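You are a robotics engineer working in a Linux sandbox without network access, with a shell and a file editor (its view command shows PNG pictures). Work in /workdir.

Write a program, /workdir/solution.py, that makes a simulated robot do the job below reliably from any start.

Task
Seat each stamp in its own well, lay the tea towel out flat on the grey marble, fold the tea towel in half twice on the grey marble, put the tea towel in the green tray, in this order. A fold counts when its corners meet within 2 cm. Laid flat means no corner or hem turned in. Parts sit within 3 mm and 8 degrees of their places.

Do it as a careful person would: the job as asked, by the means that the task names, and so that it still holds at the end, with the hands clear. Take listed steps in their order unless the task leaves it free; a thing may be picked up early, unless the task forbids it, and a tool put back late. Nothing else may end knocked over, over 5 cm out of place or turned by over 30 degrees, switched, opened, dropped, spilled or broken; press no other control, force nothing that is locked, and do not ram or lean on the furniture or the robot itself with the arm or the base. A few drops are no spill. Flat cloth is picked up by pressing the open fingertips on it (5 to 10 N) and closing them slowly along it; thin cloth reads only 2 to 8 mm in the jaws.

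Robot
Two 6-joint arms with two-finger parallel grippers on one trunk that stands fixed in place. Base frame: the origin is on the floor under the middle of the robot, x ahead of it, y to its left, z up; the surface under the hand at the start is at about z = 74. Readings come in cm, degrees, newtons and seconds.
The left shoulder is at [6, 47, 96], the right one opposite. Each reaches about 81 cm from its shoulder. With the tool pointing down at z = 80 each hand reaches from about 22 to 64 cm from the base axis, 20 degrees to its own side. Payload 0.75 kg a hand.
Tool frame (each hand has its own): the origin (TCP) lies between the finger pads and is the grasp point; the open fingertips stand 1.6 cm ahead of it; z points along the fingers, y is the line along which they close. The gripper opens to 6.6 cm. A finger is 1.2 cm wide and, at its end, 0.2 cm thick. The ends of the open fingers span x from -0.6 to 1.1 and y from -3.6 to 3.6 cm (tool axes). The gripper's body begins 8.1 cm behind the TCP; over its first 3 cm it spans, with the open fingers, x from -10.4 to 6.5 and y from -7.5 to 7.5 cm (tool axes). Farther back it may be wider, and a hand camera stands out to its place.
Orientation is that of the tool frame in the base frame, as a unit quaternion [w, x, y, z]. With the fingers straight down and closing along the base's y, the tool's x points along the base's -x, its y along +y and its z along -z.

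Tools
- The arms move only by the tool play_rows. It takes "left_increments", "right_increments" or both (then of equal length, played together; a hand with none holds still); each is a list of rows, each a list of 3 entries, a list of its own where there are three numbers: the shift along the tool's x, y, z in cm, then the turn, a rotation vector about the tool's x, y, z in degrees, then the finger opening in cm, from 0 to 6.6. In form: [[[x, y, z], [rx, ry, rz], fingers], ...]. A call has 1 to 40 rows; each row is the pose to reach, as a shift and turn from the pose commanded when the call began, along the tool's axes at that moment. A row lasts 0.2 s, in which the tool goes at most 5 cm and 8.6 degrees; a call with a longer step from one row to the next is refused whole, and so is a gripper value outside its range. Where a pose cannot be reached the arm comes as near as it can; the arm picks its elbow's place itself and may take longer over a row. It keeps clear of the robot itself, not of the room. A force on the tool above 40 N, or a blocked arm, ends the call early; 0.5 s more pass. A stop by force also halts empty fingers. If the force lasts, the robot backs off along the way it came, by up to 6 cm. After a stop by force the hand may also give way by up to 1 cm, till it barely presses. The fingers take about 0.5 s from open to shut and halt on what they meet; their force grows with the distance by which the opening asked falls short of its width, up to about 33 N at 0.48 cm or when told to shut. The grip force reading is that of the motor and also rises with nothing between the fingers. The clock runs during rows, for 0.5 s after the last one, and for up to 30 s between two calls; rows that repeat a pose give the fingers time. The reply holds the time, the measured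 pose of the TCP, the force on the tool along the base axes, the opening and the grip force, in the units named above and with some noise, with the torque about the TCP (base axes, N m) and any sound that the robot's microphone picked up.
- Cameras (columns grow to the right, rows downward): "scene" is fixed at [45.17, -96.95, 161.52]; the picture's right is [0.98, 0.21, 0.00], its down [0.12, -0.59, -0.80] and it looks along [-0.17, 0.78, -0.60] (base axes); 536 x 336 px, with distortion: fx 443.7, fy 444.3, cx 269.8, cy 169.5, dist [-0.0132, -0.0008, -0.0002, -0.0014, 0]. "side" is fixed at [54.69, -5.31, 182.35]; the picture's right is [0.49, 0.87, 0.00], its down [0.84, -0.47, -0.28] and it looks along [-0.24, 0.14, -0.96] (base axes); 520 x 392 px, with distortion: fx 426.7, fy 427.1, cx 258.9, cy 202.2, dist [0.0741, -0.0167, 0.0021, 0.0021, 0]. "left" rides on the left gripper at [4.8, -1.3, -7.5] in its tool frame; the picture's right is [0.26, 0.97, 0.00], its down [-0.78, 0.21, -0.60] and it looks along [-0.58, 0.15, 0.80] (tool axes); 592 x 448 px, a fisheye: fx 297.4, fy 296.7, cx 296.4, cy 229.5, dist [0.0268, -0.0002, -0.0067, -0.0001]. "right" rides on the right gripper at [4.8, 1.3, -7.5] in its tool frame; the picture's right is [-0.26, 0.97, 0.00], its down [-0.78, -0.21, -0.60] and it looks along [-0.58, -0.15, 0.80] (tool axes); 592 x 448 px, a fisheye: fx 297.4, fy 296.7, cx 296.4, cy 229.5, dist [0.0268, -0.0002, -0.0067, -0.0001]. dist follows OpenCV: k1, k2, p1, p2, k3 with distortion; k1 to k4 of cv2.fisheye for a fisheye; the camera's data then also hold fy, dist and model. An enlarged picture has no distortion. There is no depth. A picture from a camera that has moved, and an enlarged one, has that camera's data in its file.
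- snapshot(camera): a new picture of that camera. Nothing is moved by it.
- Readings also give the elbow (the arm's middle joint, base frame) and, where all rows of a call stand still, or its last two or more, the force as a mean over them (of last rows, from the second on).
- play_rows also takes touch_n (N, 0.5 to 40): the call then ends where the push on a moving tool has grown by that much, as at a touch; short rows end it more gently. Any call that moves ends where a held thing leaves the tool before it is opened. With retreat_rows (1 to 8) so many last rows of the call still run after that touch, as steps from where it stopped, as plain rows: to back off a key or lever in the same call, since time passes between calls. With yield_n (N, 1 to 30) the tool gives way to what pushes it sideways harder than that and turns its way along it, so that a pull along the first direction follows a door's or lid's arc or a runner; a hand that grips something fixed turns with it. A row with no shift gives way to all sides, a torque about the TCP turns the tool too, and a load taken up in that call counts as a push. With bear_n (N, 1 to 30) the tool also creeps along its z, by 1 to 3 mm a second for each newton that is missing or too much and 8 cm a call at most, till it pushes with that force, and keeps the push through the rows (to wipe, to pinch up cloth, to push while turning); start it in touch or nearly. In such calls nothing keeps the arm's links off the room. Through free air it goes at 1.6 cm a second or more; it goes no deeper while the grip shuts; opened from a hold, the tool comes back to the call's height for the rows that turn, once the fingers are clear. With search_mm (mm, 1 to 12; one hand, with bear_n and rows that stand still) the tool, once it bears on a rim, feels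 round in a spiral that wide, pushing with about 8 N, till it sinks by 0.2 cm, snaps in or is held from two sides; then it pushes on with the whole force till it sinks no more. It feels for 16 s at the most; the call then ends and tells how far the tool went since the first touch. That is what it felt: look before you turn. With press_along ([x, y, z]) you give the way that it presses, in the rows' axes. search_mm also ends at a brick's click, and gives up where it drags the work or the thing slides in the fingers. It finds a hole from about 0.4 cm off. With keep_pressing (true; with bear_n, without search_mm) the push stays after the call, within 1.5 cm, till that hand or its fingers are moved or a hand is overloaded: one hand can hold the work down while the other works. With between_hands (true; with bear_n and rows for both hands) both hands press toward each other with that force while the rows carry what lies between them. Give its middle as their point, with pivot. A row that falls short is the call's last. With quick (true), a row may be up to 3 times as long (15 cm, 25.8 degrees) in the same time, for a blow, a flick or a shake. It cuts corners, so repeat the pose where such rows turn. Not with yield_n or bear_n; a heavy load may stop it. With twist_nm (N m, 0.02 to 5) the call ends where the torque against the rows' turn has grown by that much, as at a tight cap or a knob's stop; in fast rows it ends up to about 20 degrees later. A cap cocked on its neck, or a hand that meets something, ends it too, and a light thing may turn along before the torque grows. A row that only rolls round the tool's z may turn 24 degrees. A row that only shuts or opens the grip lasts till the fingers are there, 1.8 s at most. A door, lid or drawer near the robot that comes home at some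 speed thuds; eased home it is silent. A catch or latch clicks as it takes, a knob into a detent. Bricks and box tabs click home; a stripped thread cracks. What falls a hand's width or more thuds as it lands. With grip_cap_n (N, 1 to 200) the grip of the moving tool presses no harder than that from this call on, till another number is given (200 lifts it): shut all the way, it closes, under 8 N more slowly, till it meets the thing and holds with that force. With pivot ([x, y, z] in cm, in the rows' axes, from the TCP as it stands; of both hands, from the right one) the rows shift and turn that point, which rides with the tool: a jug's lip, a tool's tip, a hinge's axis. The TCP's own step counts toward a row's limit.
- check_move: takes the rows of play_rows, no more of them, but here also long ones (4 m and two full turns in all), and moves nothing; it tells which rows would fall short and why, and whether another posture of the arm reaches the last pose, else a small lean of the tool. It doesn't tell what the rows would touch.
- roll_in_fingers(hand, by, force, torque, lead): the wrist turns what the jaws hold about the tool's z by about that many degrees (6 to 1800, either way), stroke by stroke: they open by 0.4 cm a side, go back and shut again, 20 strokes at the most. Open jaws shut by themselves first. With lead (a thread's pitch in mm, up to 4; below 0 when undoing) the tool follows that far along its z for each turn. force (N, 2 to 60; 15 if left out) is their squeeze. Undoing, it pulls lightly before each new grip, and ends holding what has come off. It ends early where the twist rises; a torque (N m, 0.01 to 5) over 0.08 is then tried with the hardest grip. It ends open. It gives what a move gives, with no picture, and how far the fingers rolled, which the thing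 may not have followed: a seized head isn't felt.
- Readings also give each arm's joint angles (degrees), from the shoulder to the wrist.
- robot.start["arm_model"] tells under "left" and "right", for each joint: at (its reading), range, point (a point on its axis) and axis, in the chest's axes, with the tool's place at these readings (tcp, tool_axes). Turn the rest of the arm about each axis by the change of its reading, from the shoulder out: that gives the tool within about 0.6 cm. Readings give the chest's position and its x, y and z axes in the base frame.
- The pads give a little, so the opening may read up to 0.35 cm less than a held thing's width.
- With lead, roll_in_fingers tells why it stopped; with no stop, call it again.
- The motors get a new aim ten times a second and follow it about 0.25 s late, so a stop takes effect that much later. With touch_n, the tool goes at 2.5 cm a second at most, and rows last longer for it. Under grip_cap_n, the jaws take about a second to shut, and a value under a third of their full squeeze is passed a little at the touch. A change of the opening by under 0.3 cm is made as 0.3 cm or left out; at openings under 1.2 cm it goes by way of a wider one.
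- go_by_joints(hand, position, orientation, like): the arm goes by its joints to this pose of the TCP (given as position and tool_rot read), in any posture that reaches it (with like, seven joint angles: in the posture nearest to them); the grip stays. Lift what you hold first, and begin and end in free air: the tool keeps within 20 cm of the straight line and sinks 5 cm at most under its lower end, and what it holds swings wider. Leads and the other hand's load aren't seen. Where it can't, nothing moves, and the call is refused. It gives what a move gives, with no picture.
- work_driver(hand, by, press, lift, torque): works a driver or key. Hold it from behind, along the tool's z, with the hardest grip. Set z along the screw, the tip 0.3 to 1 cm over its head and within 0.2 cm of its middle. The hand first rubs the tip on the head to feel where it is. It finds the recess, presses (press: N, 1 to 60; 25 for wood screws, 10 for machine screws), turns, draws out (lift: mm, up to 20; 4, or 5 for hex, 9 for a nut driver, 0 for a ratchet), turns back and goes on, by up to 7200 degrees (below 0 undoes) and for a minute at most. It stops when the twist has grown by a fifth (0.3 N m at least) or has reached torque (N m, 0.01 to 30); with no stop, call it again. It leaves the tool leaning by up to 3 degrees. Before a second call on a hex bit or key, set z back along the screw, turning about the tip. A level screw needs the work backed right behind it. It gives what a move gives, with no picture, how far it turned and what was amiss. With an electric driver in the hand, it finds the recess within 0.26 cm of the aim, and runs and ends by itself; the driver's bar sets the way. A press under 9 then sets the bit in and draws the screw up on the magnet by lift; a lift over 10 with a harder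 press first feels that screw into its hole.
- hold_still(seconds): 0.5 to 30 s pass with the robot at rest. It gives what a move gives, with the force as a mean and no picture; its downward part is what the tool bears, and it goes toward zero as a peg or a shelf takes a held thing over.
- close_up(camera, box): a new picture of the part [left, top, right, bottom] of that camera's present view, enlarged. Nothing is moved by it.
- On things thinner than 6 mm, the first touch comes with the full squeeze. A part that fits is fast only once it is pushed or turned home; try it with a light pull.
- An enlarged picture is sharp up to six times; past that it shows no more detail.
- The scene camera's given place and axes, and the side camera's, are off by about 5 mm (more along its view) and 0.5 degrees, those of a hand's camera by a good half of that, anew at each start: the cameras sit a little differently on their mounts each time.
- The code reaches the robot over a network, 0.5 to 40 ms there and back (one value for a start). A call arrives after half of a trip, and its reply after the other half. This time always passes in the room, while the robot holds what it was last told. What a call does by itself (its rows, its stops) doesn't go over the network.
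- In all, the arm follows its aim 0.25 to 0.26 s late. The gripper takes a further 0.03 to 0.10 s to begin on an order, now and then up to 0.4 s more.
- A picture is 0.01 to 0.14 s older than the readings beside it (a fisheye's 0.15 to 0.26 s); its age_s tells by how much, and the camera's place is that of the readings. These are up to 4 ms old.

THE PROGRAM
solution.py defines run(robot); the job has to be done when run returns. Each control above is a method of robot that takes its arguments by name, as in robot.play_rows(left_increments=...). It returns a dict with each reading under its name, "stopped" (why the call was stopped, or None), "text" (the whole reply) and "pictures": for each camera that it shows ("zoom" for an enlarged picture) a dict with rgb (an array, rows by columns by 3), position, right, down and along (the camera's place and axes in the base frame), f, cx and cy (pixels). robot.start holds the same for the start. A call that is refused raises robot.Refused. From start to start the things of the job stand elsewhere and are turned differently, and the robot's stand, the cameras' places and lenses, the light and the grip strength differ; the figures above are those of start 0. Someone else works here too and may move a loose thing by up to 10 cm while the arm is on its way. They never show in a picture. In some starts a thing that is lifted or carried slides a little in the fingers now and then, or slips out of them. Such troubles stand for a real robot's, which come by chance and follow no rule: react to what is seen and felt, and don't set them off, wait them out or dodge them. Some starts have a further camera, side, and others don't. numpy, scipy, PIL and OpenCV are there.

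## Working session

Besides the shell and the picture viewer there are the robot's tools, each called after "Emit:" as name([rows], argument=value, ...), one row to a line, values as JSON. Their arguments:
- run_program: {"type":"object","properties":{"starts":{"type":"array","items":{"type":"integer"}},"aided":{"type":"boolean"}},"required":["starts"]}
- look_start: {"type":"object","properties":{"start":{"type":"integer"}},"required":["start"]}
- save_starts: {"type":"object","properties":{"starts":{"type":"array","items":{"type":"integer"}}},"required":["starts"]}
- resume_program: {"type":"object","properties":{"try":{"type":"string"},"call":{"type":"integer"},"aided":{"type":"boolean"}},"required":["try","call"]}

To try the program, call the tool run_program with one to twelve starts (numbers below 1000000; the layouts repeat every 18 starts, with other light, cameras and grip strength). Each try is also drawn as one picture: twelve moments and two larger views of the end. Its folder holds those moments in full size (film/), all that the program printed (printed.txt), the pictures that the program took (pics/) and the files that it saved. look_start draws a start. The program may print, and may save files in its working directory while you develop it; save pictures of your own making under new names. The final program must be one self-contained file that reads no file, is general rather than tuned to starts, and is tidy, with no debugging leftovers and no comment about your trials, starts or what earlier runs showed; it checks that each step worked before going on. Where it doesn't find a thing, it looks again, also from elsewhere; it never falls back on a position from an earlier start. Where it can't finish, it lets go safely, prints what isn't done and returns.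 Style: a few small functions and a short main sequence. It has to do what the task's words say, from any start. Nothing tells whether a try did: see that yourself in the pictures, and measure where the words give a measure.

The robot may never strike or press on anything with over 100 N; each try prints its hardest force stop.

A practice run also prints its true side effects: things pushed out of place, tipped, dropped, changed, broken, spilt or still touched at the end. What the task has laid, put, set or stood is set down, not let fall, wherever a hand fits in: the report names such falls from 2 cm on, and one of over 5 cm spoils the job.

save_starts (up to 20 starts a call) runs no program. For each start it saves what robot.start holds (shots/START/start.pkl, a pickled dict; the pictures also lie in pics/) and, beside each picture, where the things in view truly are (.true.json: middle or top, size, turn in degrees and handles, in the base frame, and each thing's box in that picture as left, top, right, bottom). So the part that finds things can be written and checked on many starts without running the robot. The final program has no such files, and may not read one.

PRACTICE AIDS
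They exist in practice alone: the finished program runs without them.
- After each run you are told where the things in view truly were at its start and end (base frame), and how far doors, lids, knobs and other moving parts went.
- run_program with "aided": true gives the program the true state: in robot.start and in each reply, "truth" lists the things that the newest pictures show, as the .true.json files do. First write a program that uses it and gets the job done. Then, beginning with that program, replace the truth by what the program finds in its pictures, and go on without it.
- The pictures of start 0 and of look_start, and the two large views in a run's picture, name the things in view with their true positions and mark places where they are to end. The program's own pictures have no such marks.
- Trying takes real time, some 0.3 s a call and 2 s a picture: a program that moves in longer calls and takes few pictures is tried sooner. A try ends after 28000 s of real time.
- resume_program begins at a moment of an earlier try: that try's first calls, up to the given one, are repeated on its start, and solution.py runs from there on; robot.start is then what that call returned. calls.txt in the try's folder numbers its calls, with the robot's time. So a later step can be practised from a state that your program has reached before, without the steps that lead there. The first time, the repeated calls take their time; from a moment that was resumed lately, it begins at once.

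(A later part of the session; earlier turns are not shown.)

```bash
cd /workdir; ls dev dev/src; wc -l dev/src/*.py; cat solution.py
```

```text
dev:
__pycache__
build.py
cal1.py
cal2.py
cal3.py
cal4.py
col1.py
col2.py
dbg.py
fr1.py
geo1.py
geo2.py
gt.pkl
lib.py
main.py
mont.py
src
t1.py

dev/src:
a_core.py
b_stampsee.py
c_stamps.py
  412 dev/src/a_core.py
  154 dev/src/b_stampsee.py
  214 dev/src/c_stamps.py
  780 total
import sys; sys.path.insert(0,'/workdir/dev')
from dbg import *
def run(robot):
    quiet(); watch_fits(); watch_moves(); trace('calibrate','find_holder','loose_stamps','measure_stamp','grasp_turn','take_stamp','is_seated','seat_stamps')
    a=Arms(robot); main.calibrate(a); keep('err',a.error)
    try: main.seat_stamps(a)
    except Trouble as t: print(t)
    p=vec(30,-30,100); a.move('right',p,upright('right',p))
```

```bash
cd /workdir; cat dev/src/a_core.py
```

```text
"""Seat the biscuit stamps, then spread, fold and put away the tea towel.

Lengths are in cm, angles in degrees, and places in the robot's base frame.
"""
import itertools

import cv2
import numpy as np
from scipy import ndimage
from scipy.optimize import least_squares, minimize
from scipy.spatial.transform import Rotation as Rot

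TABLE = 74.0
HANDS = ("left", "right")
OTHER = {"left": "right", "right": "left"}
SIGN = {"left": -1, "right": 1}
SHOULDER = {"left": np.array([6.0, 47, 96]), "right": np.array([6.0, -47, 96])}
UPPER_ARM, FOREARM, HAND, CRANK = 30.58, 30.0, 19.97, 11.25
LIMITS = np.array([[-175, 175], [-104, 70], [CRANK + 12, 178], [-175, 175], [-105, 126], [-175, 175]])
FINGERTIP = 1.65
OPEN = 6.6


class Trouble(Exception):
    """A step did not work out."""


# ---------------------------------------------------------------- geometry

def vec(*values):
    return np.array(values, float)


def unit(v):
    return np.asarray(v, float) / max(np.linalg.norm(v), 1e-9)


def norm(v):
    return np.linalg.norm(v, axis=-1)


def wrap(angle, period=360):
    return (angle + period / 2) % period - period / 2


def bearing(v):
    return np.degrees(np.arctan2(v[1], v[0]))


def way(angle):
    return vec(np.cos(np.radians(angle)), np.sin(np.radians(angle)))


def at(point, z):
    return vec(point[0], point[1], z)


def rz(angle):
    return Rot.from_rotvec([0, 0, np.radians(angle)])


def ry(angle):
    return Rot.from_rotvec([0, np.radians(angle), 0])


def tool(yaw, lean=0, toward=None):
    """Fingers down with the camera looking along yaw, then tipped by lean to point toward a bearing."""
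    toward = yaw if toward is None else toward
    return rz(toward) * ry(-lean) * rz(yaw - toward) * ry(180)


def heading(hand, point):
    return bearing(np.asarray(point)[:2] - SHOULDER[hand][:2])


def forward(hand, q):
    """Pose of the tool for six joint angles."""
    s = SIGN[hand]
    base = rz(s * q[0])
    fore = base * ry(q[1] + q[2])
    turn = fore * rz(s * q[3]) * ry(q[4]) * rz(s * q[5])
    elbow = SHOULDER[hand] + (base * ry(q[1] + CRANK)).apply([0, 0, UPPER_ARM])
    return elbow + fore.apply([0, 0, FOREARM]) + turn.apply([0, 0, HAND]), turn


def inverse(hand, point, turn, near=None):
    """Joint angles for a pose of the tool, with the wrist as near to a given posture as it can be."""
    s = SIGN[hand]
    wrist = point - turn.apply([0, 0, HAND]) - SHOULDER[hand]
    span, swing = norm(wrist), bearing(wrist)
    tip = np.degrees(np.arctan2(norm(wrist[:2]), wrist[2]))
    inner, outer = (np.degrees(np.arccos(np.clip((a * a + span * span - b * b) / (2 * a * span), -1, 1)))
                    for a, b in ((UPPER_ARM, FOREARM), (FOREARM, UPPER_ARM)))
    rest = (rz(swing) * ry(tip + outer)).inv() * turn
    along = rest.apply([0, 0, 1])
    roll, bend = bearing(along), np.degrees(np.arccos(np.clip(along[2], -1, 1)))
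    postures = []
    for r, b in ((roll, bend), (wrap(roll + 180), -bend)):
        spin = bearing(((rz(r) * ry(b)).inv() * rest).apply([1, 0, 0]))
        postures.append(vec(s * swing, tip - inner - CRANK, inner + outer + CRANK, s * r, b, s * spin))
    return min(postures, key=lambda q: abs(q[3]) if near is None else np.abs(q - near)[3:].sum())


def room(hand, point, turn):
    """How many degrees the tightest joint has left at this pose."""
    q = inverse(hand, point, turn)
    return min((q - LIMITS[:, 0]).min(), (LIMITS[:, 1] - q).min())


def upright(hand, point, yaw=None, least=0):
    """The most upright turn of the tool with which the hand reaches the point."""
    toward = heading(hand, point)
    turns = [tool(toward if yaw is None else yaw, lean, toward) for lean in np.arange(least, 120, 2)]
    return next((turn for turn in turns if room(hand, point, turn) >= 5), turns[0])


def droop(q, sense):
    """How far short of their commands friction and weight leave joints that last moved in this sense."""
    levers = np.sin(np.radians([q[1] + CRANK, q[1] + q[2], q[1] + q[2] + q[4]]))
    rising = vec(-0.16, 0.7 * levers[0] - 0.2, -0.15, -0.06, -0.15, -0.22)
    falling = vec(0.16, 0.25 + levers @ [1.65, 1.2, 0.3], 0.75, 0.06, 0.3, 0.22)
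    return (rising + falling + sense * (rising - falling)) / 2


# ---------------------------------------------------------------- the robot

class Arms:
    """The robot, driven by the true poses of its tools rather than by the motors' readings."""

    def __init__(self, robot):
        self.robot, self.read = robot, dict(robot.start)
        self.error = {h: np.zeros(12) for h in HANDS}
        self.grip = {h: OPEN for h in HANDS}
        self.sense = {h: np.zeros(6) for h in HANDS}
        self.sent, self.aim, self.moving = {}, {}, False
        for hand in HANDS:
            self.forget_aim(hand)

    def motor_pose(self, hand):
        w, x, y, z = self.read[hand + "_tool_rot"]
        return vec(*self.read[hand + "_position"]), Rot.from_quat([x, y, z, w])

    def motor_joints(self, hand):
        return inverse(hand, *self.motor_pose(hand), np.delete(self.read[hand + "_joint angles"], 2))

    def joints(self, hand):
        return self.motor_joints(hand) + self.error[hand][:6]

    def pose(self, hand):
        return forward(hand, self.joints(hand))

    def goal(self, hand):
        return forward(hand, self.aim[hand])

    def gap(self, hand):
        return self.read[hand + "_finger_gap"]

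    def forget_aim(self, hand):
        """The robot has dropped its command for the place where the hand now is."""
        self.sent[hand], self.aim[hand] = self.motor_joints(hand), self.joints(hand)

    def call(self, control, **arguments):
        reply = getattr(self.robot, control)(**arguments)
        self.read.update(reply)
        self.moving = control != "hold_still"
        return reply

    def wait(self, seconds=0.5):
        self.call("hold_still", seconds=seconds)

    def command(self, hand, q, before):
        """Motor angles that bring the joints from before to q."""
        change = q - before
        self.sense[hand] = np.where(np.abs(change) > 0.02, np.sign(change), self.sense[hand])
        return q - self.error[hand][:6] - droop(q, self.sense[hand])

    def send(self, rows, **options):
        """Play rows of motor angles and opening. False if the robot stopped early."""
        table = {h: np.vstack([np.r_[self.sent[h], self.grip[h]], rows[h]]) for h in rows}
        parts = 1
        for hand, t in table.items():
            poses = [forward(hand, q) for q in t]
            parts = np.maximum(parts, [max(norm(b[0] - a[0]) / 4.4, np.degrees((a[1].inv() * b[1]).magnitude()) / 7.6)
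                                       for a, b in zip(poses, poses[1:])])
        ticks = np.r_[0, np.cumsum(np.ceil(parts))]
        for first in np.arange(0, ticks[-1], 40):
            now = np.arange(first + 1, min(first + 40, ticks[-1]) + 1)
            increments = {}
            for hand, t in table.items():
                origin, axes = forward(hand, self.sent[hand])
                increments[hand + "_increments"] = played = []
                for row in np.transpose([np.interp(now, ticks, column) for column in t.T]):
                    point, turn = forward(hand, row)
                    played.append([axes.inv().apply(point - origin).tolist(),
                                   np.degrees((axes.inv() * turn).as_rotvec()).tolist(), float(np.clip(row[6], 0, OPEN))])
                self.sent[hand], self.grip[hand] = row[:6], row[6]
            reply = self.call("play_rows", **increments, **options)
            cut = bool(reply["stopped"]) or "out of reach" in reply["text"]
            if cut or "bear_n" in options:
                for hand in rows:
                    self.forget_aim(hand)
            if cut:
                return False
        return True

    def follow(self, paths, step=2.5, **options):
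        """Take the hands together along straight lines through (point, turn, opening); None keeps a value."""
        last = {h: (*self.goal(h), self.grip[h]) for h in paths}
        rows = {h: [] for h in paths}
        for stage in zip(*paths.values()):
            ends = {h: [old if new is None else new for new, old in zip(stop, last[h])] for h, stop in zip(paths, stage)}
            swings = {h: (last[h][1].inv() * ends[h][1]).as_rotvec() for h in paths}
            count = int(np.ceil(max(max(norm(ends[h][0] - last[h][0]) / step, np.degrees(norm(swings[h])) / 7, 0.5)
                                    for h in paths)))
            for hand, share in itertools.product(paths, np.arange(1, count + 1) / count):
                (p0, turn, g0), (p1, _, g1) = last[hand], ends[hand]
                q = inverse(hand, p0 + share * (p1 - p0), turn * Rot.from_rotvec(share * swings[hand]), self.aim[hand])
                rows[hand].append(np.r_[self.command(hand, q, self.aim[hand]), g0 + share * (g1 - g0)])
                self.aim[hand] = q
            last = ends
        return self.send(rows, **options)

    def move(self, hand, point=None, turn=None, grip=None, **options):
        return self.follow({hand: [(point, turn, grip)]}, **options)

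    def shift(self, hand, by, **options):
        return self.move(hand, self.goal(hand)[0] + by, **options)

    def fingers(self, hand, *openings, **options):
        return self.send({hand: [np.r_[self.sent[hand], g] for g in openings]}, **options)

    def jump(self, hand, point, turn):
        """Go through free air by the joints, which also changes the arm's posture where needed."""
        q = inverse(hand, point, turn)
        motors = self.command(hand, q, self.joints(hand))
        position, axes = forward(hand, motors)
        reply = self.call("go_by_joints", hand=hand, position=position.tolist(),
                          orientation=np.roll(axes.as_quat(), 1).tolist(), like=np.insert(motors, 2, 0).tolist())
        self.sent[hand], self.aim[hand] = motors, q
        if reply["stopped"]:
            self.forget_aim(hand)
        return not reply["stopped"]

    def sink(self, hand, point, give=0.55):
        """Go down to a point in stages. False if the hand is held up on the way."""
        start = self.goal(hand)[0]
        stages = max(1, int(np.ceil(norm(point - start) / 1.8)))
        for share in np.arange(1, stages + 1) / stages:
            if not self.move(hand, start + share * (point - start), step=0.7) or self.pose(hand)[0][2] > self.goal(hand)[0][2] + give:
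                return False
        return True

    def lower_onto(self, hand, point, turn, within=0.05, tries=3):
        """Come down to a point from just above it, anew and corrected until the hand is really there."""
        aim, back = point, at(0.6 * way(heading(hand, point) + 135), 1.6)
        for _ in range(tries):
            if not self.follow({hand: [(aim + back, turn, None), (aim + back / 3, None, None), (aim, None, None)]}, step=0.9):
                return False
            miss = point - self.pose(hand)[0]
            if norm(miss * [1, 1, 0.2]) < within:
                break
            aim = aim + 0.8 * miss
        return True

    def park(self, hand):
        point = vec(26, -58 * SIGN[hand], 104)
        self.jump(hand, point, upright(hand, point))

    def look(self, hand, around=None):
        """A picture from a hand's camera, with its true place; enlarged to the given points, if any."""
        if self.moving:
            self.wait()
        if around is None:
            picture = self.robot.snapshot(camera=hand)["pictures"][hand]
        else:
            spots = project(self.camera(hand), around)
            size = vec(*self.robot.start["pictures"][hand]["rgb"].shape[1::-1])
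            box = np.r_[np.clip(spots.min(0), 0, size - 40), np.clip(spots.max(0), 40, size)]
            picture = self.robot.close_up(camera=hand, box=box.tolist())["pictures"]["zoom"]
        return corrected(picture, hand, self.motor_joints(hand), self.error[hand])

    def camera(self, hand):
        """Where the hand's camera now is, without taking a picture."""
        first = Arms(self.robot).motor_pose(hand)
        picture = carried(self.robot.start["pictures"][hand], first, self.motor_pose(hand))
        return corrected(picture, hand, self.motor_joints(hand), self.error[hand])


# ---------------------------------------------------------------- cameras

def carried(camera, old, new):
    """The camera after the frame that it rides on has gone from one pose to another."""
    turn = new[1] * old[1].inv()
    axes = {name: turn.apply(vec(*camera[name])) for name in ("right", "down", "along")}
    return dict(camera, position=new[0] + turn.apply(camera["position"] - old[0]), **axes)


def corrected(camera, hand, q, error):
    """A hand camera's true place, given the errors of the six joints and of its mount."""
    point, turn = forward(hand, q + error[:6])
    true = point + turn.apply(error[6:9]), turn * Rot.from_rotvec(np.radians(error[9:]))
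    return carried(camera, forward(hand, q), true)


def project(camera, points):
    """Pixels at which points show."""
    offset = np.asarray(points, float) - camera["position"]
    x, y, z = (offset @ camera[name] for name in ("right", "down", "along"))
    k = camera.get("dist")
    if camera.get("model") == "fisheye":
        r = np.hypot(x, y) + 1e-9
        t = np.minimum(np.arctan2(r, z), 1.4)
        bent = t * np.polyval([*k[::-1], 1], t * t) / r
        u, v = x * bent, y * bent
    else:
        u, v = x / np.maximum(z, 1e-3), y / np.maximum(z, 1e-3)
        if k is not None:
            r2 = np.minimum(u * u + v * v, 1)
            g = np.polyval([k[4], k[1], k[0], 1], r2)
            u, v = u * g + 2 * k[2] * u * v + k[3] * (r2 + 2 * u * u), v * g + k[2] * (r2 + 2 * v * v) + 2 * k[3] * u * v
    return np.stack([camera["f"] * u + camera["cx"], camera.get("fy", camera["f"]) * v + camera["cy"]], -1)


def grid(low, high, z, scale):
    """Points of a level plane: rows run along x and columns along y, scale to the cm."""
    x, y = np.meshgrid(np.arange(low[0], high[0], 1 / scale), np.arange(low[1], high[1], 1 / scale), indexing="ij")
    return np.dstack([x, y, np.full_like(x, z)])


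def redraw(camera, points):
    """The colours that the picture shows at a grid of points; black outside of it."""
    spots = project(camera, points).astype(np.float32)
    return cv2.remap(np.asarray(camera["rgb"]), spots[..., 0], spots[..., 1], cv2.INTER_LINEAR)


def blueness(rgb):
    return np.log((rgb[..., 2] + 8.0) / (rgb[..., 0] + 8.0))


# ---------------------------------------------------------------- calibration

CALIBRATION_VIEWS = [(32, 4, 93, 0, 0), (42, 10, 94, 85, 0), (50, 5, 96, 0, 30),
                     (44, 9, 90, -85, 10), (36, 12, 101, 40, 0), (46, 0, 92, -40, 20)]


def table_marks(picture):
    """Distinct spots in the grain of the worktop: their places and their looks."""
    centre = picture["position"]
    points = grid(centre - 30, centre + 30, TABLE, 8)
    rgb = redraw(picture, points)
    grey = np.log(rgb.mean(2, dtype=np.float32) + 10)
    grain = np.uint8(np.clip(128 + 700 * (cv2.GaussianBlur(grey, (0, 0), 1) - cv2.GaussianBlur(grey, (0, 0), 10)), 0, 255))
    plain = (rgb.min(2) > 40) & (np.abs(blueness(rgb)) < 0.7) & (norm((points - centre)[..., :2]) < 1.7 * (centre[2] - TABLE))
    sift = cv2.SIFT_create(1500, contrastThreshold=0.015)
    found = sift.detect(grain, cv2.erode(np.uint8(plain), np.ones((13, 13))))
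    marks, looks = sift.compute(grain, [cv2.KeyPoint(*spot, size, 0, 0, octave)
                                        for spot, size, octave in {(m.pt, m.size, m.octave) for m in found}])
    return points[0, 0] + np.reshape([[m.pt[1] / 8, m.pt[0] / 8, 0] for m in marks], (-1, 3)), looks


def same_marks(first, second):
    """Places of the marks that two pictures share."""
    (here, a), (there, b) = first, second
    if min(len(here), len(there)) < 5:
        return here[:0], there[:0]
    unlike = (a * a).sum(1)[:, None] + (b * b).sum(1) - 2 * a @ b.T
    unlike[norm(here[:, None] - there) > 7] = 1e9
    best, two = unlike.argmin(1), np.partition(unlike, 1, axis=1)
    sure = (two[:, 0] < 0.55 * two[:, 1]) & (two[:, 1] < 1e9) & (unlike.argmin(0)[best] == np.arange(len(best)))
    return here[sure], there[best[sure]]


def fit_errors(views):
    """Joint and mount errors of both arms that make all views agree, and how many marks then do."""
    pairs = [(i, j, *same_marks(views[i][3], views[j][3])) for i, j in itertools.combinations(range(len(views)), 2)]
    spread = np.tile([1.5, 1, 1, 4, 2, 4] + [0.3] * 6, 2)

    def misses(errors):
        seen = [(picture, corrected(picture, hand, q, errors.reshape(2, 12)[HANDS.index(hand)])) for hand, q, picture, _ in views]
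        turns = [np.linalg.solve(*([c["right"], c["down"], c["along"]] for c in pair)) for pair in seen]

        def on_table(i, marks):
            rays, eye = (marks - seen[i][0]["position"]) @ turns[i], seen[i][1]["position"]
            return eye[:2] + rays[:, :2] * (TABLE - eye[2]) / rays[:, 2:]
        return np.vstack([on_table(i, a) - on_table(j, b) for i, j, a, b in pairs])

    errors = np.zeros(24)
    for tolerance in (3, 1.5, 0.7, 0.3, 0.15, 0.1, 0.1):
        trust = 1 / np.sqrt(1 + (norm(misses(errors)) / tolerance) ** 2)[:, None]
        errors = least_squares(lambda e: np.r_[(trust * misses(e)).ravel(), 0.3 * e / spread], errors, max_nfev=3).x
    return errors.reshape(2, 12), int((norm(misses(errors)) < 0.25).sum())


def calibrate(arms):
    """Learn how the tools truly stand, from views of the worktop in varied postures."""
    views = []
    arms.park("right")
    for extra in (0, 8):
        for hand in HANDS:
            for x, y, z, spin, lean in CALIBRATION_VIEWS:
                point = vec(x, -SIGN[hand] * (y + extra) + 8, z + extra / 2)
                arms.jump(hand, point, upright(hand, point, heading(hand, point) + spin, lean))
                picture = arms.look(hand)
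                views.append((hand, arms.motor_joints(hand), picture, table_marks(picture)))
            arms.park(hand)
        errors, agreeing = fit_errors(views)
        if agreeing > 300:
            arms.error = dict(zip(HANDS, errors))
            for hand in HANDS:
                arms.aim[hand] = arms.joints(hand)
            return [corrected(picture, hand, q, arms.error[hand]) for hand, q, picture, _ in views]
    raise Trouble("the hand cameras could not be calibrated")
```

```bash
cd /workdir; cat dev/src/b_stampsee.py; cat dev/src/c_stamps.py
```

```text
# ---------------------------------------------------------------- seeing stamps and wells

def ring(rx, ry_, count=24, start=0):
    return way(start + np.arange(count) * 360 / count).T * [rx, ry_]


# name: outline of the foot as it lies in its well, the turn after which it looks the same, the well in the holder
STAMPS = {
    "oblong": (ring(1.71, 2.99, 4, 45), 180, (-2.8, -6.4)),
    "three-sided": (ring(2.485, 2.485, 3), 120, (-3.1, 6.2)),
    "round": (ring(1.75, 1.75), 1, (2.7, 7.5)),
    "square": (ring(2.205, 2.205, 4, 45), 90, (2.7, 2.5)),
    "six-sided": (ring(1.95, 1.95, 6, 30), 60, (2.7, -2.5)),
    "oval": (ring(2.17, 1.355), 180, (2.7, -7.5)),
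    "diamond": (ring(1.68, 2.58, 4), 180, (-2.8, 0)),
}
# logarithms of red and of blue over green, in shade and in glare
TINTS = {
    "oblong": [(0.44, 0.1), (0.25, 0.13)],
    "three-sided": [(0.55, -0.8), (0.4, -0.58)],
    "round": [(0.9, -0.1), (0.7, -0.03)],
    "square": [(-0.37, 0.4)],
    "six-sided": [(0.18, -0.95), (0.0, -0.55)],
    "oval": [(-0.46, -0.45), (-0.35, -0.33)],
    "diamond": [(0.37, 0.52)],
    "other": [(0, 0), (0.08, -0.06), (0.19, -0.2), (0.3, -0.17), (0.25, -0.38), (-0.58, 0.1)],
}
BOARD, RIM, WELL_FLOOR = TABLE + 1.0, TABLE + 2.7, TABLE + 1.8
FOOT, STAMP_HEIGHT, KNOB, CLEARANCE = 1.18, 4.27, 1.05, 0.1


def tints(rgb):
    """Which of TINTS each pixel has; -1 where it is too dark or too glaring to tell."""
    smooth = cv2.GaussianBlur(np.asarray(rgb), (0, 0), 0.8)
    level = np.log(smooth + np.float32(10))
    brightest = smooth.max(2)
    chroma = (level[..., ::2] - level[..., 1:2]) * np.interp(brightest, (200, 245), (1, 1.4))[..., None]
    label = np.argmin([np.min([norm(chroma - np.float32(tint)) for tint in shades], 0) for shades in TINTS.values()], 0)
    plain = label == len(STAMPS)
    return np.where((brightest < np.where(plain, 70, 35)) | (plain & (brightest > 250) & (smooth.min(2) < 215)), -1, label)


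def prism(outline, *heights):
    return np.vstack([np.c_[outline, np.full(len(outline), z)] for z in heights])


def stamp_solids(name, sunk=False):
    knob = np.vstack([prism(ring(KNOB, KNOB), FOOT, STAMP_HEIGHT - 0.2), prism(ring(KNOB - 0.15, KNOB - 0.15), STAMP_HEIGHT)])
    return [prism(STAMPS[name][0], RIM - WELL_FLOOR if sunk else 0, FOOT), knob]


def well_rim(name):
    """The opening of a well, in the holder's frame."""
    foot, _, centre = STAMPS[name]
    sides = np.roll(foot, -1, 0) - foot
    outward = sides[:, ::-1] * [1, -1] / norm(sides)[:, None]
    before = np.roll(outward, 1, 0)
    return prism(foot + centre + CLEARANCE * (outward + before) / (1 + (outward * before).sum(1))[:, None], 0)


def placed(points, pose):
    """Points of a thing at a pose: x, y, z, turn about the vertical, tilts about x and y."""
    return (Rot.from_rotvec(np.radians([pose[4], pose[5], 0])) * rz(pose[3])).apply(points) + pose[:3]


def outside(picture, solids, pose, spots):
    """How many pixels each spot lies outside of the thing's silhouette."""
    depths = []
    for solid in solids:
        corners = project(picture, placed(solid, pose))
        hull = corners[cv2.convexHull(np.float32(corners), returnPoints=False).ravel()]
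        sides = np.roll(hull, -1, 0) - hull
        outward = sides[:, ::-1] * [1, -1] / np.maximum(norm(sides), 1e-9)[:, None]
        depths.append((spots @ outward.T - (hull * outward).sum(1)).max(1))
    return np.min(depths, 0)


def outline(mask, hidden=None):
    """Pixels along the edge of a mask, but for those where something may cover it."""
    spots = np.vstack([np.zeros((0, 2), int)] + [c[:, 0] for c in cv2.findContours(
        np.uint8(mask), cv2.RETR_EXTERNAL, cv2.CHAIN_APPROX_NONE)[0]])
    hidden = np.pad((np.zeros_like(mask) if hidden is None else hidden)[1:-1, 1:-1], 1, constant_values=True)
    spots = spots[cv2.dilate(np.uint8(hidden), np.ones((7, 7)))[spots[:, 1], spots[:, 0]] == 0]
    return spots[::max(1, len(spots) // 250)].astype(float)


def fit_outline(picture, solids, spots, guesses, freedom):
    """The pose at which the silhouette runs along the spots, and the share of them that it then meets."""
    if len(spots) < 20:
        return guesses[0], 0.0
    pixel = (guesses[0][:3] - picture["position"]) @ picture["along"] / picture["f"]

    def misses(pose):
        return (outside(picture, solids, pose, spots) + 0.5) * pixel

    def refined(guess, pose, tolerances):
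        for tolerance in tolerances:
            trust = 1 / np.sqrt(1 + (misses(pose) / tolerance) ** 2)
            pose = least_squares(lambda p: np.r_[trust * misses(p), 0.1 * (p - guess) / freedom], pose, max_nfev=3).x
        return pose

    guess, pose = min(((g, refined(g, g, (1, 0.3))) for g in guesses), key=lambda c: np.minimum(np.abs(misses(c[1])), 0.2).sum())
    pose = refined(guess, pose, (0.15, 0.07, 0.04, 0.03))
    return pose, np.mean(np.abs(misses(pose)) < max(0.07, 1.2 * pixel))


def patch_near(picture, mask, point, reach):
    """The parts of a mask that come within some cm of the sight line to a point."""
    spot = project(picture, point)
    rows, columns = np.indices(mask.shape)
    near = np.hypot(columns - spot[0], rows - spot[1]) < reach * picture["f"] / ((point - picture["position"]) @ picture["along"])
    parts = ndimage.label(ndimage.binary_opening(mask, np.ones((3, 3))))[0]
    sizes = np.bincount(parts[near], minlength=parts.max() + 1)
    sizes[0] = 0
    return (sizes > 0.15 * sizes.max())[parts]


def see_stamp(picture, name, guess, freedom, any_turn=False, sunk=False, fingers=None):
    """Pose of a stamp near a guess, and how well it fits the picture; fingers is the tool's pose if it holds it."""
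    label, own = tints(picture["rgb"]), list(STAMPS).index(name)
    mask = patch_near(picture, label == own, guess[:3] + vec(0, 0, 1.5), 2.5)
    hidden = np.uint8(ndimage.binary_opening((label != own) & (label != len(STAMPS)), np.ones((5, 5))))
    if sunk and mask.any():
        brightness = picture["rgb"].max(2)
        mask = ndimage.binary_opening(mask & (brightness > 0.55 * np.median(brightness[mask])), np.ones((3, 3)))
        hidden[label < 0] = 0
    if fingers is not None:
        behind = [[0.75, -6, 1.75], [0.75, 6, 1.75], [0, 6, -3], [0, -6, -3]]
        cv2.fillPoly(hidden, [np.int32(project(picture, fingers[0] + fingers[1].apply(behind)))], 1)
    turns = np.arange(0, STAMPS[name][1], 30) if any_turn else [0]
    return fit_outline(picture, stamp_solids(name, sunk), outline(mask, hidden > 0),
                       [guess + vec(0, 0, 0, turn, 0, 0) for turn in turns], vec(*freedom))


def well_place(holder, name):
    return placed(at(STAMPS[name][2], 0), holder)


def see_wells(picture, holder, names, freedom):
    """Pose of the holder from the rims of these empty wells, and how well they fit the picture."""
    label = tints(picture["rgb"])
    level = np.log(cv2.GaussianBlur(np.asarray(picture["rgb"]), (0, 0), 0.8) + np.float32(10))
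    spots = []
    for name in names:
        rim, centre = well_rim(name), at(STAMPS[name][2], 0)
        inner, outer = (cv2.fillPoly(np.zeros(label.shape, np.uint8), [np.int32(project(picture, placed(
            rim + grow * (rim - centre) / norm(rim - centre)[:, None], holder)))], 1) > 0 for grow in (0.3, 0.8))
        wood = outer & ~inner & (label == len(STAMPS))
        if wood.sum() > 50:
            unlike = level - np.median(level[wood], 0)
            hole = outer & ((unlike.mean(2) < -0.3) | (np.ptp(unlike, axis=2) > 0.22))
            hole = patch_near(picture, ndimage.binary_closing(hole, np.ones((3, 3))), well_place(holder, name), 1)
            spots.append(outline(hole, ~outer))
    return fit_outline(picture, [well_rim(name) for name in names], np.vstack([np.zeros((0, 2))] + spots), [holder], vec(*freedom))
def colour_spots(picture):
    """Name and place of each patch that has a stamp's colour and about its size."""
    eye = picture["position"]
    points = grid(eye - 35, eye + 35, RIM, 5)
    label = tints(redraw(picture, points))
    spots = []
    for index, name in enumerate(STAMPS):
        parts, count = ndimage.label(ndimage.binary_opening(label == index, np.ones((3, 3))))
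        for part in range(1, count + 1):
            patch = points[parts == part]
            if 2.5 < len(patch) / 25 < 30 and np.ptp(patch, axis=0).max() < 9 and norm(patch.mean(0) - eye) < 1.7 * (eye[2] - RIM):
                spots.append((name, patch.mean(0)))
    return spots


def holder_among(spots):
    """The pose of the holder that puts most wells at spots of their colours; None unless five are."""
    best, most = None, 4.0
    for (one, here), (two, there) in itertools.combinations(spots, 2):
        if one != two:
            turn = bearing(there - here) - bearing(np.subtract(STAMPS[two][2], STAMPS[one][2]))
            holder = np.r_[here - rz(turn).apply(at(STAMPS[one][2], 0)), wrap(turn), 0, 0]
            score = sum(max(0, 1 - (norm(place - well_place(holder, name)) / 2) ** 2) for name, place in spots)
            if score > most:
                best, most = holder, score
    return best


def around(point, reach, height=STAMP_HEIGHT):
    return point[:3] + list(itertools.product((-reach, reach), (-reach, reach), (0, height)))


# ---------------------------------------------------------------- seating the stamps

STAMP_HAND = "right"
GRASP_HEIGHT = 3.3
CARRY_HEIGHT = WELL_FLOOR + STAMP_HEIGHT + 0.9


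def view_from_above(arms, hand, point, height, spin=0, near=None):
    """A picture in which the point shows clear of the fingers; enlarged to what is near it, if that is given."""
    yaw = heading(hand, point) + spin
    place = at(point[:2] + 1.5 * way(yaw), height)
    turn = upright(hand, place, yaw)
    if norm(arms.goal(hand)[0] - place) > 25:
        arms.jump(hand, place, turn)
    else:
        arms.follow({hand: [(at(arms.goal(hand)[0], max(arms.goal(hand)[0][2], 84)), None, None), (place, turn, None)]})
    return arms.look(hand, near)


def measure_holder(arms, holder, empty):
    """Pose of the holder from a close look at its empty wells; None if it is not about there."""
    picture = view_from_above(arms, STAMP_HAND, holder, 93, 0, around(holder, 10, 0))
    for _ in range(3):
        holder, fit = see_wells(picture, holder, empty, (2, 2, 0.02, 10, 0.01, 0.01))
    return holder if fit > 0.5 else None


def find_holder(arms, empty, last=None):
    """Pose of the holder: where it last was, or else sought along the worktop."""
    holder = None if last is None else measure_holder(arms, last, empty)
    for y in (-22, -8, -36, 6):
        if holder is None:
            rough = holder_among(colour_spots(view_from_above(arms, STAMP_HAND, vec(43, y), 99, 60)))
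            holder = None if rough is None else measure_holder(arms, rough, empty)
    if holder is None:
        raise Trouble("the stamp holder was not found")
    return holder


def loose_stamps(arms, holder, wanted):
    """Rough places of the stamps on and about the board, from as many views as it takes to see the wanted one."""
    board, places = holder[:3] - [13, 0, 0], {}
    for offset, spin in (((0, 0), 0), ((0, -7), 60), ((4, 10), -30), ((12, 0), 0), ((0, -14), 0), ((-3, 16), 0)):
        spots = colour_spots(view_from_above(arms, STAMP_HAND, board[:2] + offset, 99, spin))
        for name, place in sorted(spots, key=lambda spot: norm(spot[1] - board)):
            if norm(place - well_place(holder, name)) > 2.5 and np.abs(place - board).max() < 21:
                places.setdefault(name, place)
        if wanted in places:
            break
    return places


def measure_stamp(arms, name, place):
    """Pose of a standing stamp from a close look."""
    for _ in range(2):
        guess = vec(*place[:2], BOARD, 0, 0, 0)
        picture = view_from_above(arms, STAMP_HAND, place, 85.5, 0, around(guess, 4))
        place, fit = see_stamp(picture, name, guess, (3, 3, 1, 30, 1, 1), any_turn=True)
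        if fit > 0.5 and norm((place - guess)[:2]) < 1.5:
            if abs(place[2] - BOARD) < 0.45 and norm(place[4:]) < 4:
                place = see_stamp(picture, name, vec(*place[:2], BOARD, place[3], 0, 0), (1, 1, 0.01, 10, 0.01, 0.01))[0]
            return place
        if fit < 0.3:
            break
    raise Trouble(f"the {name} stamp was not seen standing where it was expected")


def grasp_turn(name, stamp, holder):
    """How to take the stamp so that the hand also reaches the well with the stamp lined up."""
    well, period = well_place(holder, name), STAMPS[name][1]
    twist = wrap(holder[3] - stamp[3], period)
    twists = (0, 30, -30) if period == 1 else (twist, twist - np.sign(twist) * period)
    for lean, spin, twist in itertools.product((0, 10, 20, 30), (0, 25, -25, 50, -50), twists):
        placing = tool(heading(STAMP_HAND, well) + spin, lean)
        taking = rz(-twist) * placing
        poses = [(at(place, z), turn) for place, turn in ((stamp, taking), (well, placing)) for z in (78, 85)]
        if all(room(STAMP_HAND, *pose) > 6 and inverse(STAMP_HAND, *pose)[4] > 15 for pose in poses):
            return taking, twist
    raise Trouble(f"the {name} stamp is out of reach")


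def take_stamp(arms, name, stamp, turn):
    """Grip the knob and lift the stamp clear of the others; gives the tool's pose at the grip."""
    hand, knob = STAMP_HAND, stamp[:3] + [0, 0, GRASP_HEIGHT]
    arms.follow({hand: [(knob + [0, 0, 5], turn, 3.8), (knob + [0, 0, 3.2], None, None)]})
    if not arms.sink(hand, knob):
        raise Trouble(f"the fingers met something over the {name} stamp")
    arms.fingers(hand, 3.0, 2.4, 0, 0)
    grasp = arms.pose(hand)
    if abs(arms.gap(hand) - 2 * KNOB) > 0.5 or not arms.move(hand, at(knob, CARRY_HEIGHT + GRASP_HEIGHT), step=1.5):
        raise Trouble(f"the {name} stamp did not stay in the fingers")
    return grasp


def ridden(pose, old, new):
    """Pose of a thing after the tool that holds it has gone from one pose to another."""
    turn = new[1] * old[1].inv()
    whole = turn * Rot.from_rotvec(np.radians([pose[4], pose[5], 0])) * rz(pose[3])
    up = whole.apply([0, 0, 1])
    tilt = np.arccos(np.clip(up[2], -1, 1)) * unit([-up[1], up[0], 0])
    spin = bearing((Rot.from_rotvec(-tilt) * whole).apply([1, 0, 0]))
    return np.r_[new[0] + turn.apply(pose[:3] - old[0]), spin, np.degrees(tilt[:2])]


def tool_for(pose, held, point, spin):
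    """Pose of the tool that stands a thing, seen at a pose with the tool at held, upright at a point."""
    turn = rz(spin) * Rot.from_rotvec(-np.radians([pose[4], pose[5], 0]))
    return point + turn.apply(held[0] - pose[:3]), turn * held[1]


def inspect_held(arms, name, stamp, held, twist, well):
    """Carry the stamp to where it hides its well from the camera, and see how it sits in the fingers."""
    hand = STAMP_HAND
    point, turn = tool_for(stamp, held, at(well, CARRY_HEIGHT), twist)
    sight = carried(arms.camera(hand), arms.pose(hand), (point, turn))["position"] - at(well, CARRY_HEIGHT)
    point = point + at(sight, 0) * (CARRY_HEIGHT - WELL_FLOOR) / sight[2]
    arms.follow({hand: [(at(arms.goal(hand)[0], point[2]), None, None), (point, turn, None)]}, step=2)
    arms.wait()
    guess, held = ridden(stamp, held, arms.pose(hand)), arms.pose(hand)
    if arms.gap(hand) < KNOB:
        raise Trouble(f"the {name} stamp slipped out of the fingers")
    return (*see_stamp(arms.look(hand, around(guess, 3.2)), name, guess, (1, 1, 0.2, 10, 0.5, 0.5), fingers=held), held)


def press_home(arms, seat, turn):
    """Lower the held stamp until the tool is at seat. False if it meets something above that."""
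    hand, hover = STAMP_HAND, seat + [0, 0, RIM - WELL_FLOOR + 0.35]
    arms.move(hand, seat + [0, 0, 4.5], turn)
    if arms.sink(hand, hover) and arms.lower_onto(hand, hover, turn):
        arms.shift(hand, seat - hover - [0, 0, 0.25], step=0.3)
    return arms.pose(hand)[0][2] < seat[2] + 0.45 and arms.gap(hand) > KNOB


def let_go_stamp(arms):
    arms.fingers(STAMP_HAND, 2.4, 3.2, 3.2)
    arms.shift(STAMP_HAND, vec(0, 0, 5), step=1.5)
    arms.fingers(STAMP_HAND, OPEN)


def seat_stamp(arms, name, stamp, holder, spare):
    """Put a stamp into its well; if it will not go in, stand it at the spare place."""
    hand, well = STAMP_HAND, well_place(holder, name)
    turn, twist = grasp_turn(name, stamp, holder)
    taken = held = take_stamp(arms, name, stamp, turn)
    for _ in range(2):
        stamp, fit, held = inspect_held(arms, name, stamp, held, twist, well)
        twist = wrap(holder[3] - stamp[3], STAMPS[name][1])
        if fit > 0.5 and press_home(arms, *tool_for(stamp, held, at(well, WELL_FLOOR), twist)):
            return let_go_stamp(arms)
    point = at(spare, BOARD + GRASP_HEIGHT)
    arms.follow({hand: [(at(arms.goal(hand)[0], held[0][2]), None, None), (at(point, held[0][2]), taken[1], None),
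                        (point + [0, 0, 3], None, None)]})
    arms.sink(hand, point - [0, 0, 0.3])
    raise Trouble(f"the {name} stamp did not go into its well")


def is_seated(arms, name, holder):
    guess = np.r_[at(well_place(holder, name), WELL_FLOOR), holder[3:]]
    picture = view_from_above(arms, STAMP_HAND, guess, 86, 0, around(guess, 3.5))
    stamp, fit = see_stamp(picture, name, guess, (1, 1, 1, 10, 1, 1), sunk=True)
    return fit > 0.5 and norm((stamp - guess)[:2]) < 0.45 and stamp[2] < WELL_FLOOR + 0.5 and norm(stamp[4:]) < 6


def seat_stamps(arms):
    """Seat every stamp; gives the names of those that are not."""
    todo, places, first, holder = list(STAMPS), {}, {}, None
    for name in list(STAMPS) * 4:
        if name not in todo:
            continue
        holder = find_holder(arms, todo, holder)
        try:
            if name not in places:
                places = {**places, **loose_stamps(arms, holder, name)}
            stamp = measure_stamp(arms, name, places.pop(name, well_place(holder, name)))
            seat_stamp(arms, name, stamp, holder, first.setdefault(name, stamp))
            if is_seated(arms, name, holder):
                todo.remove(name)
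        except Trouble as trouble:
            print(f"{trouble}; looking again")
            let_go_stamp(arms)
            holder = None
    return todo
```

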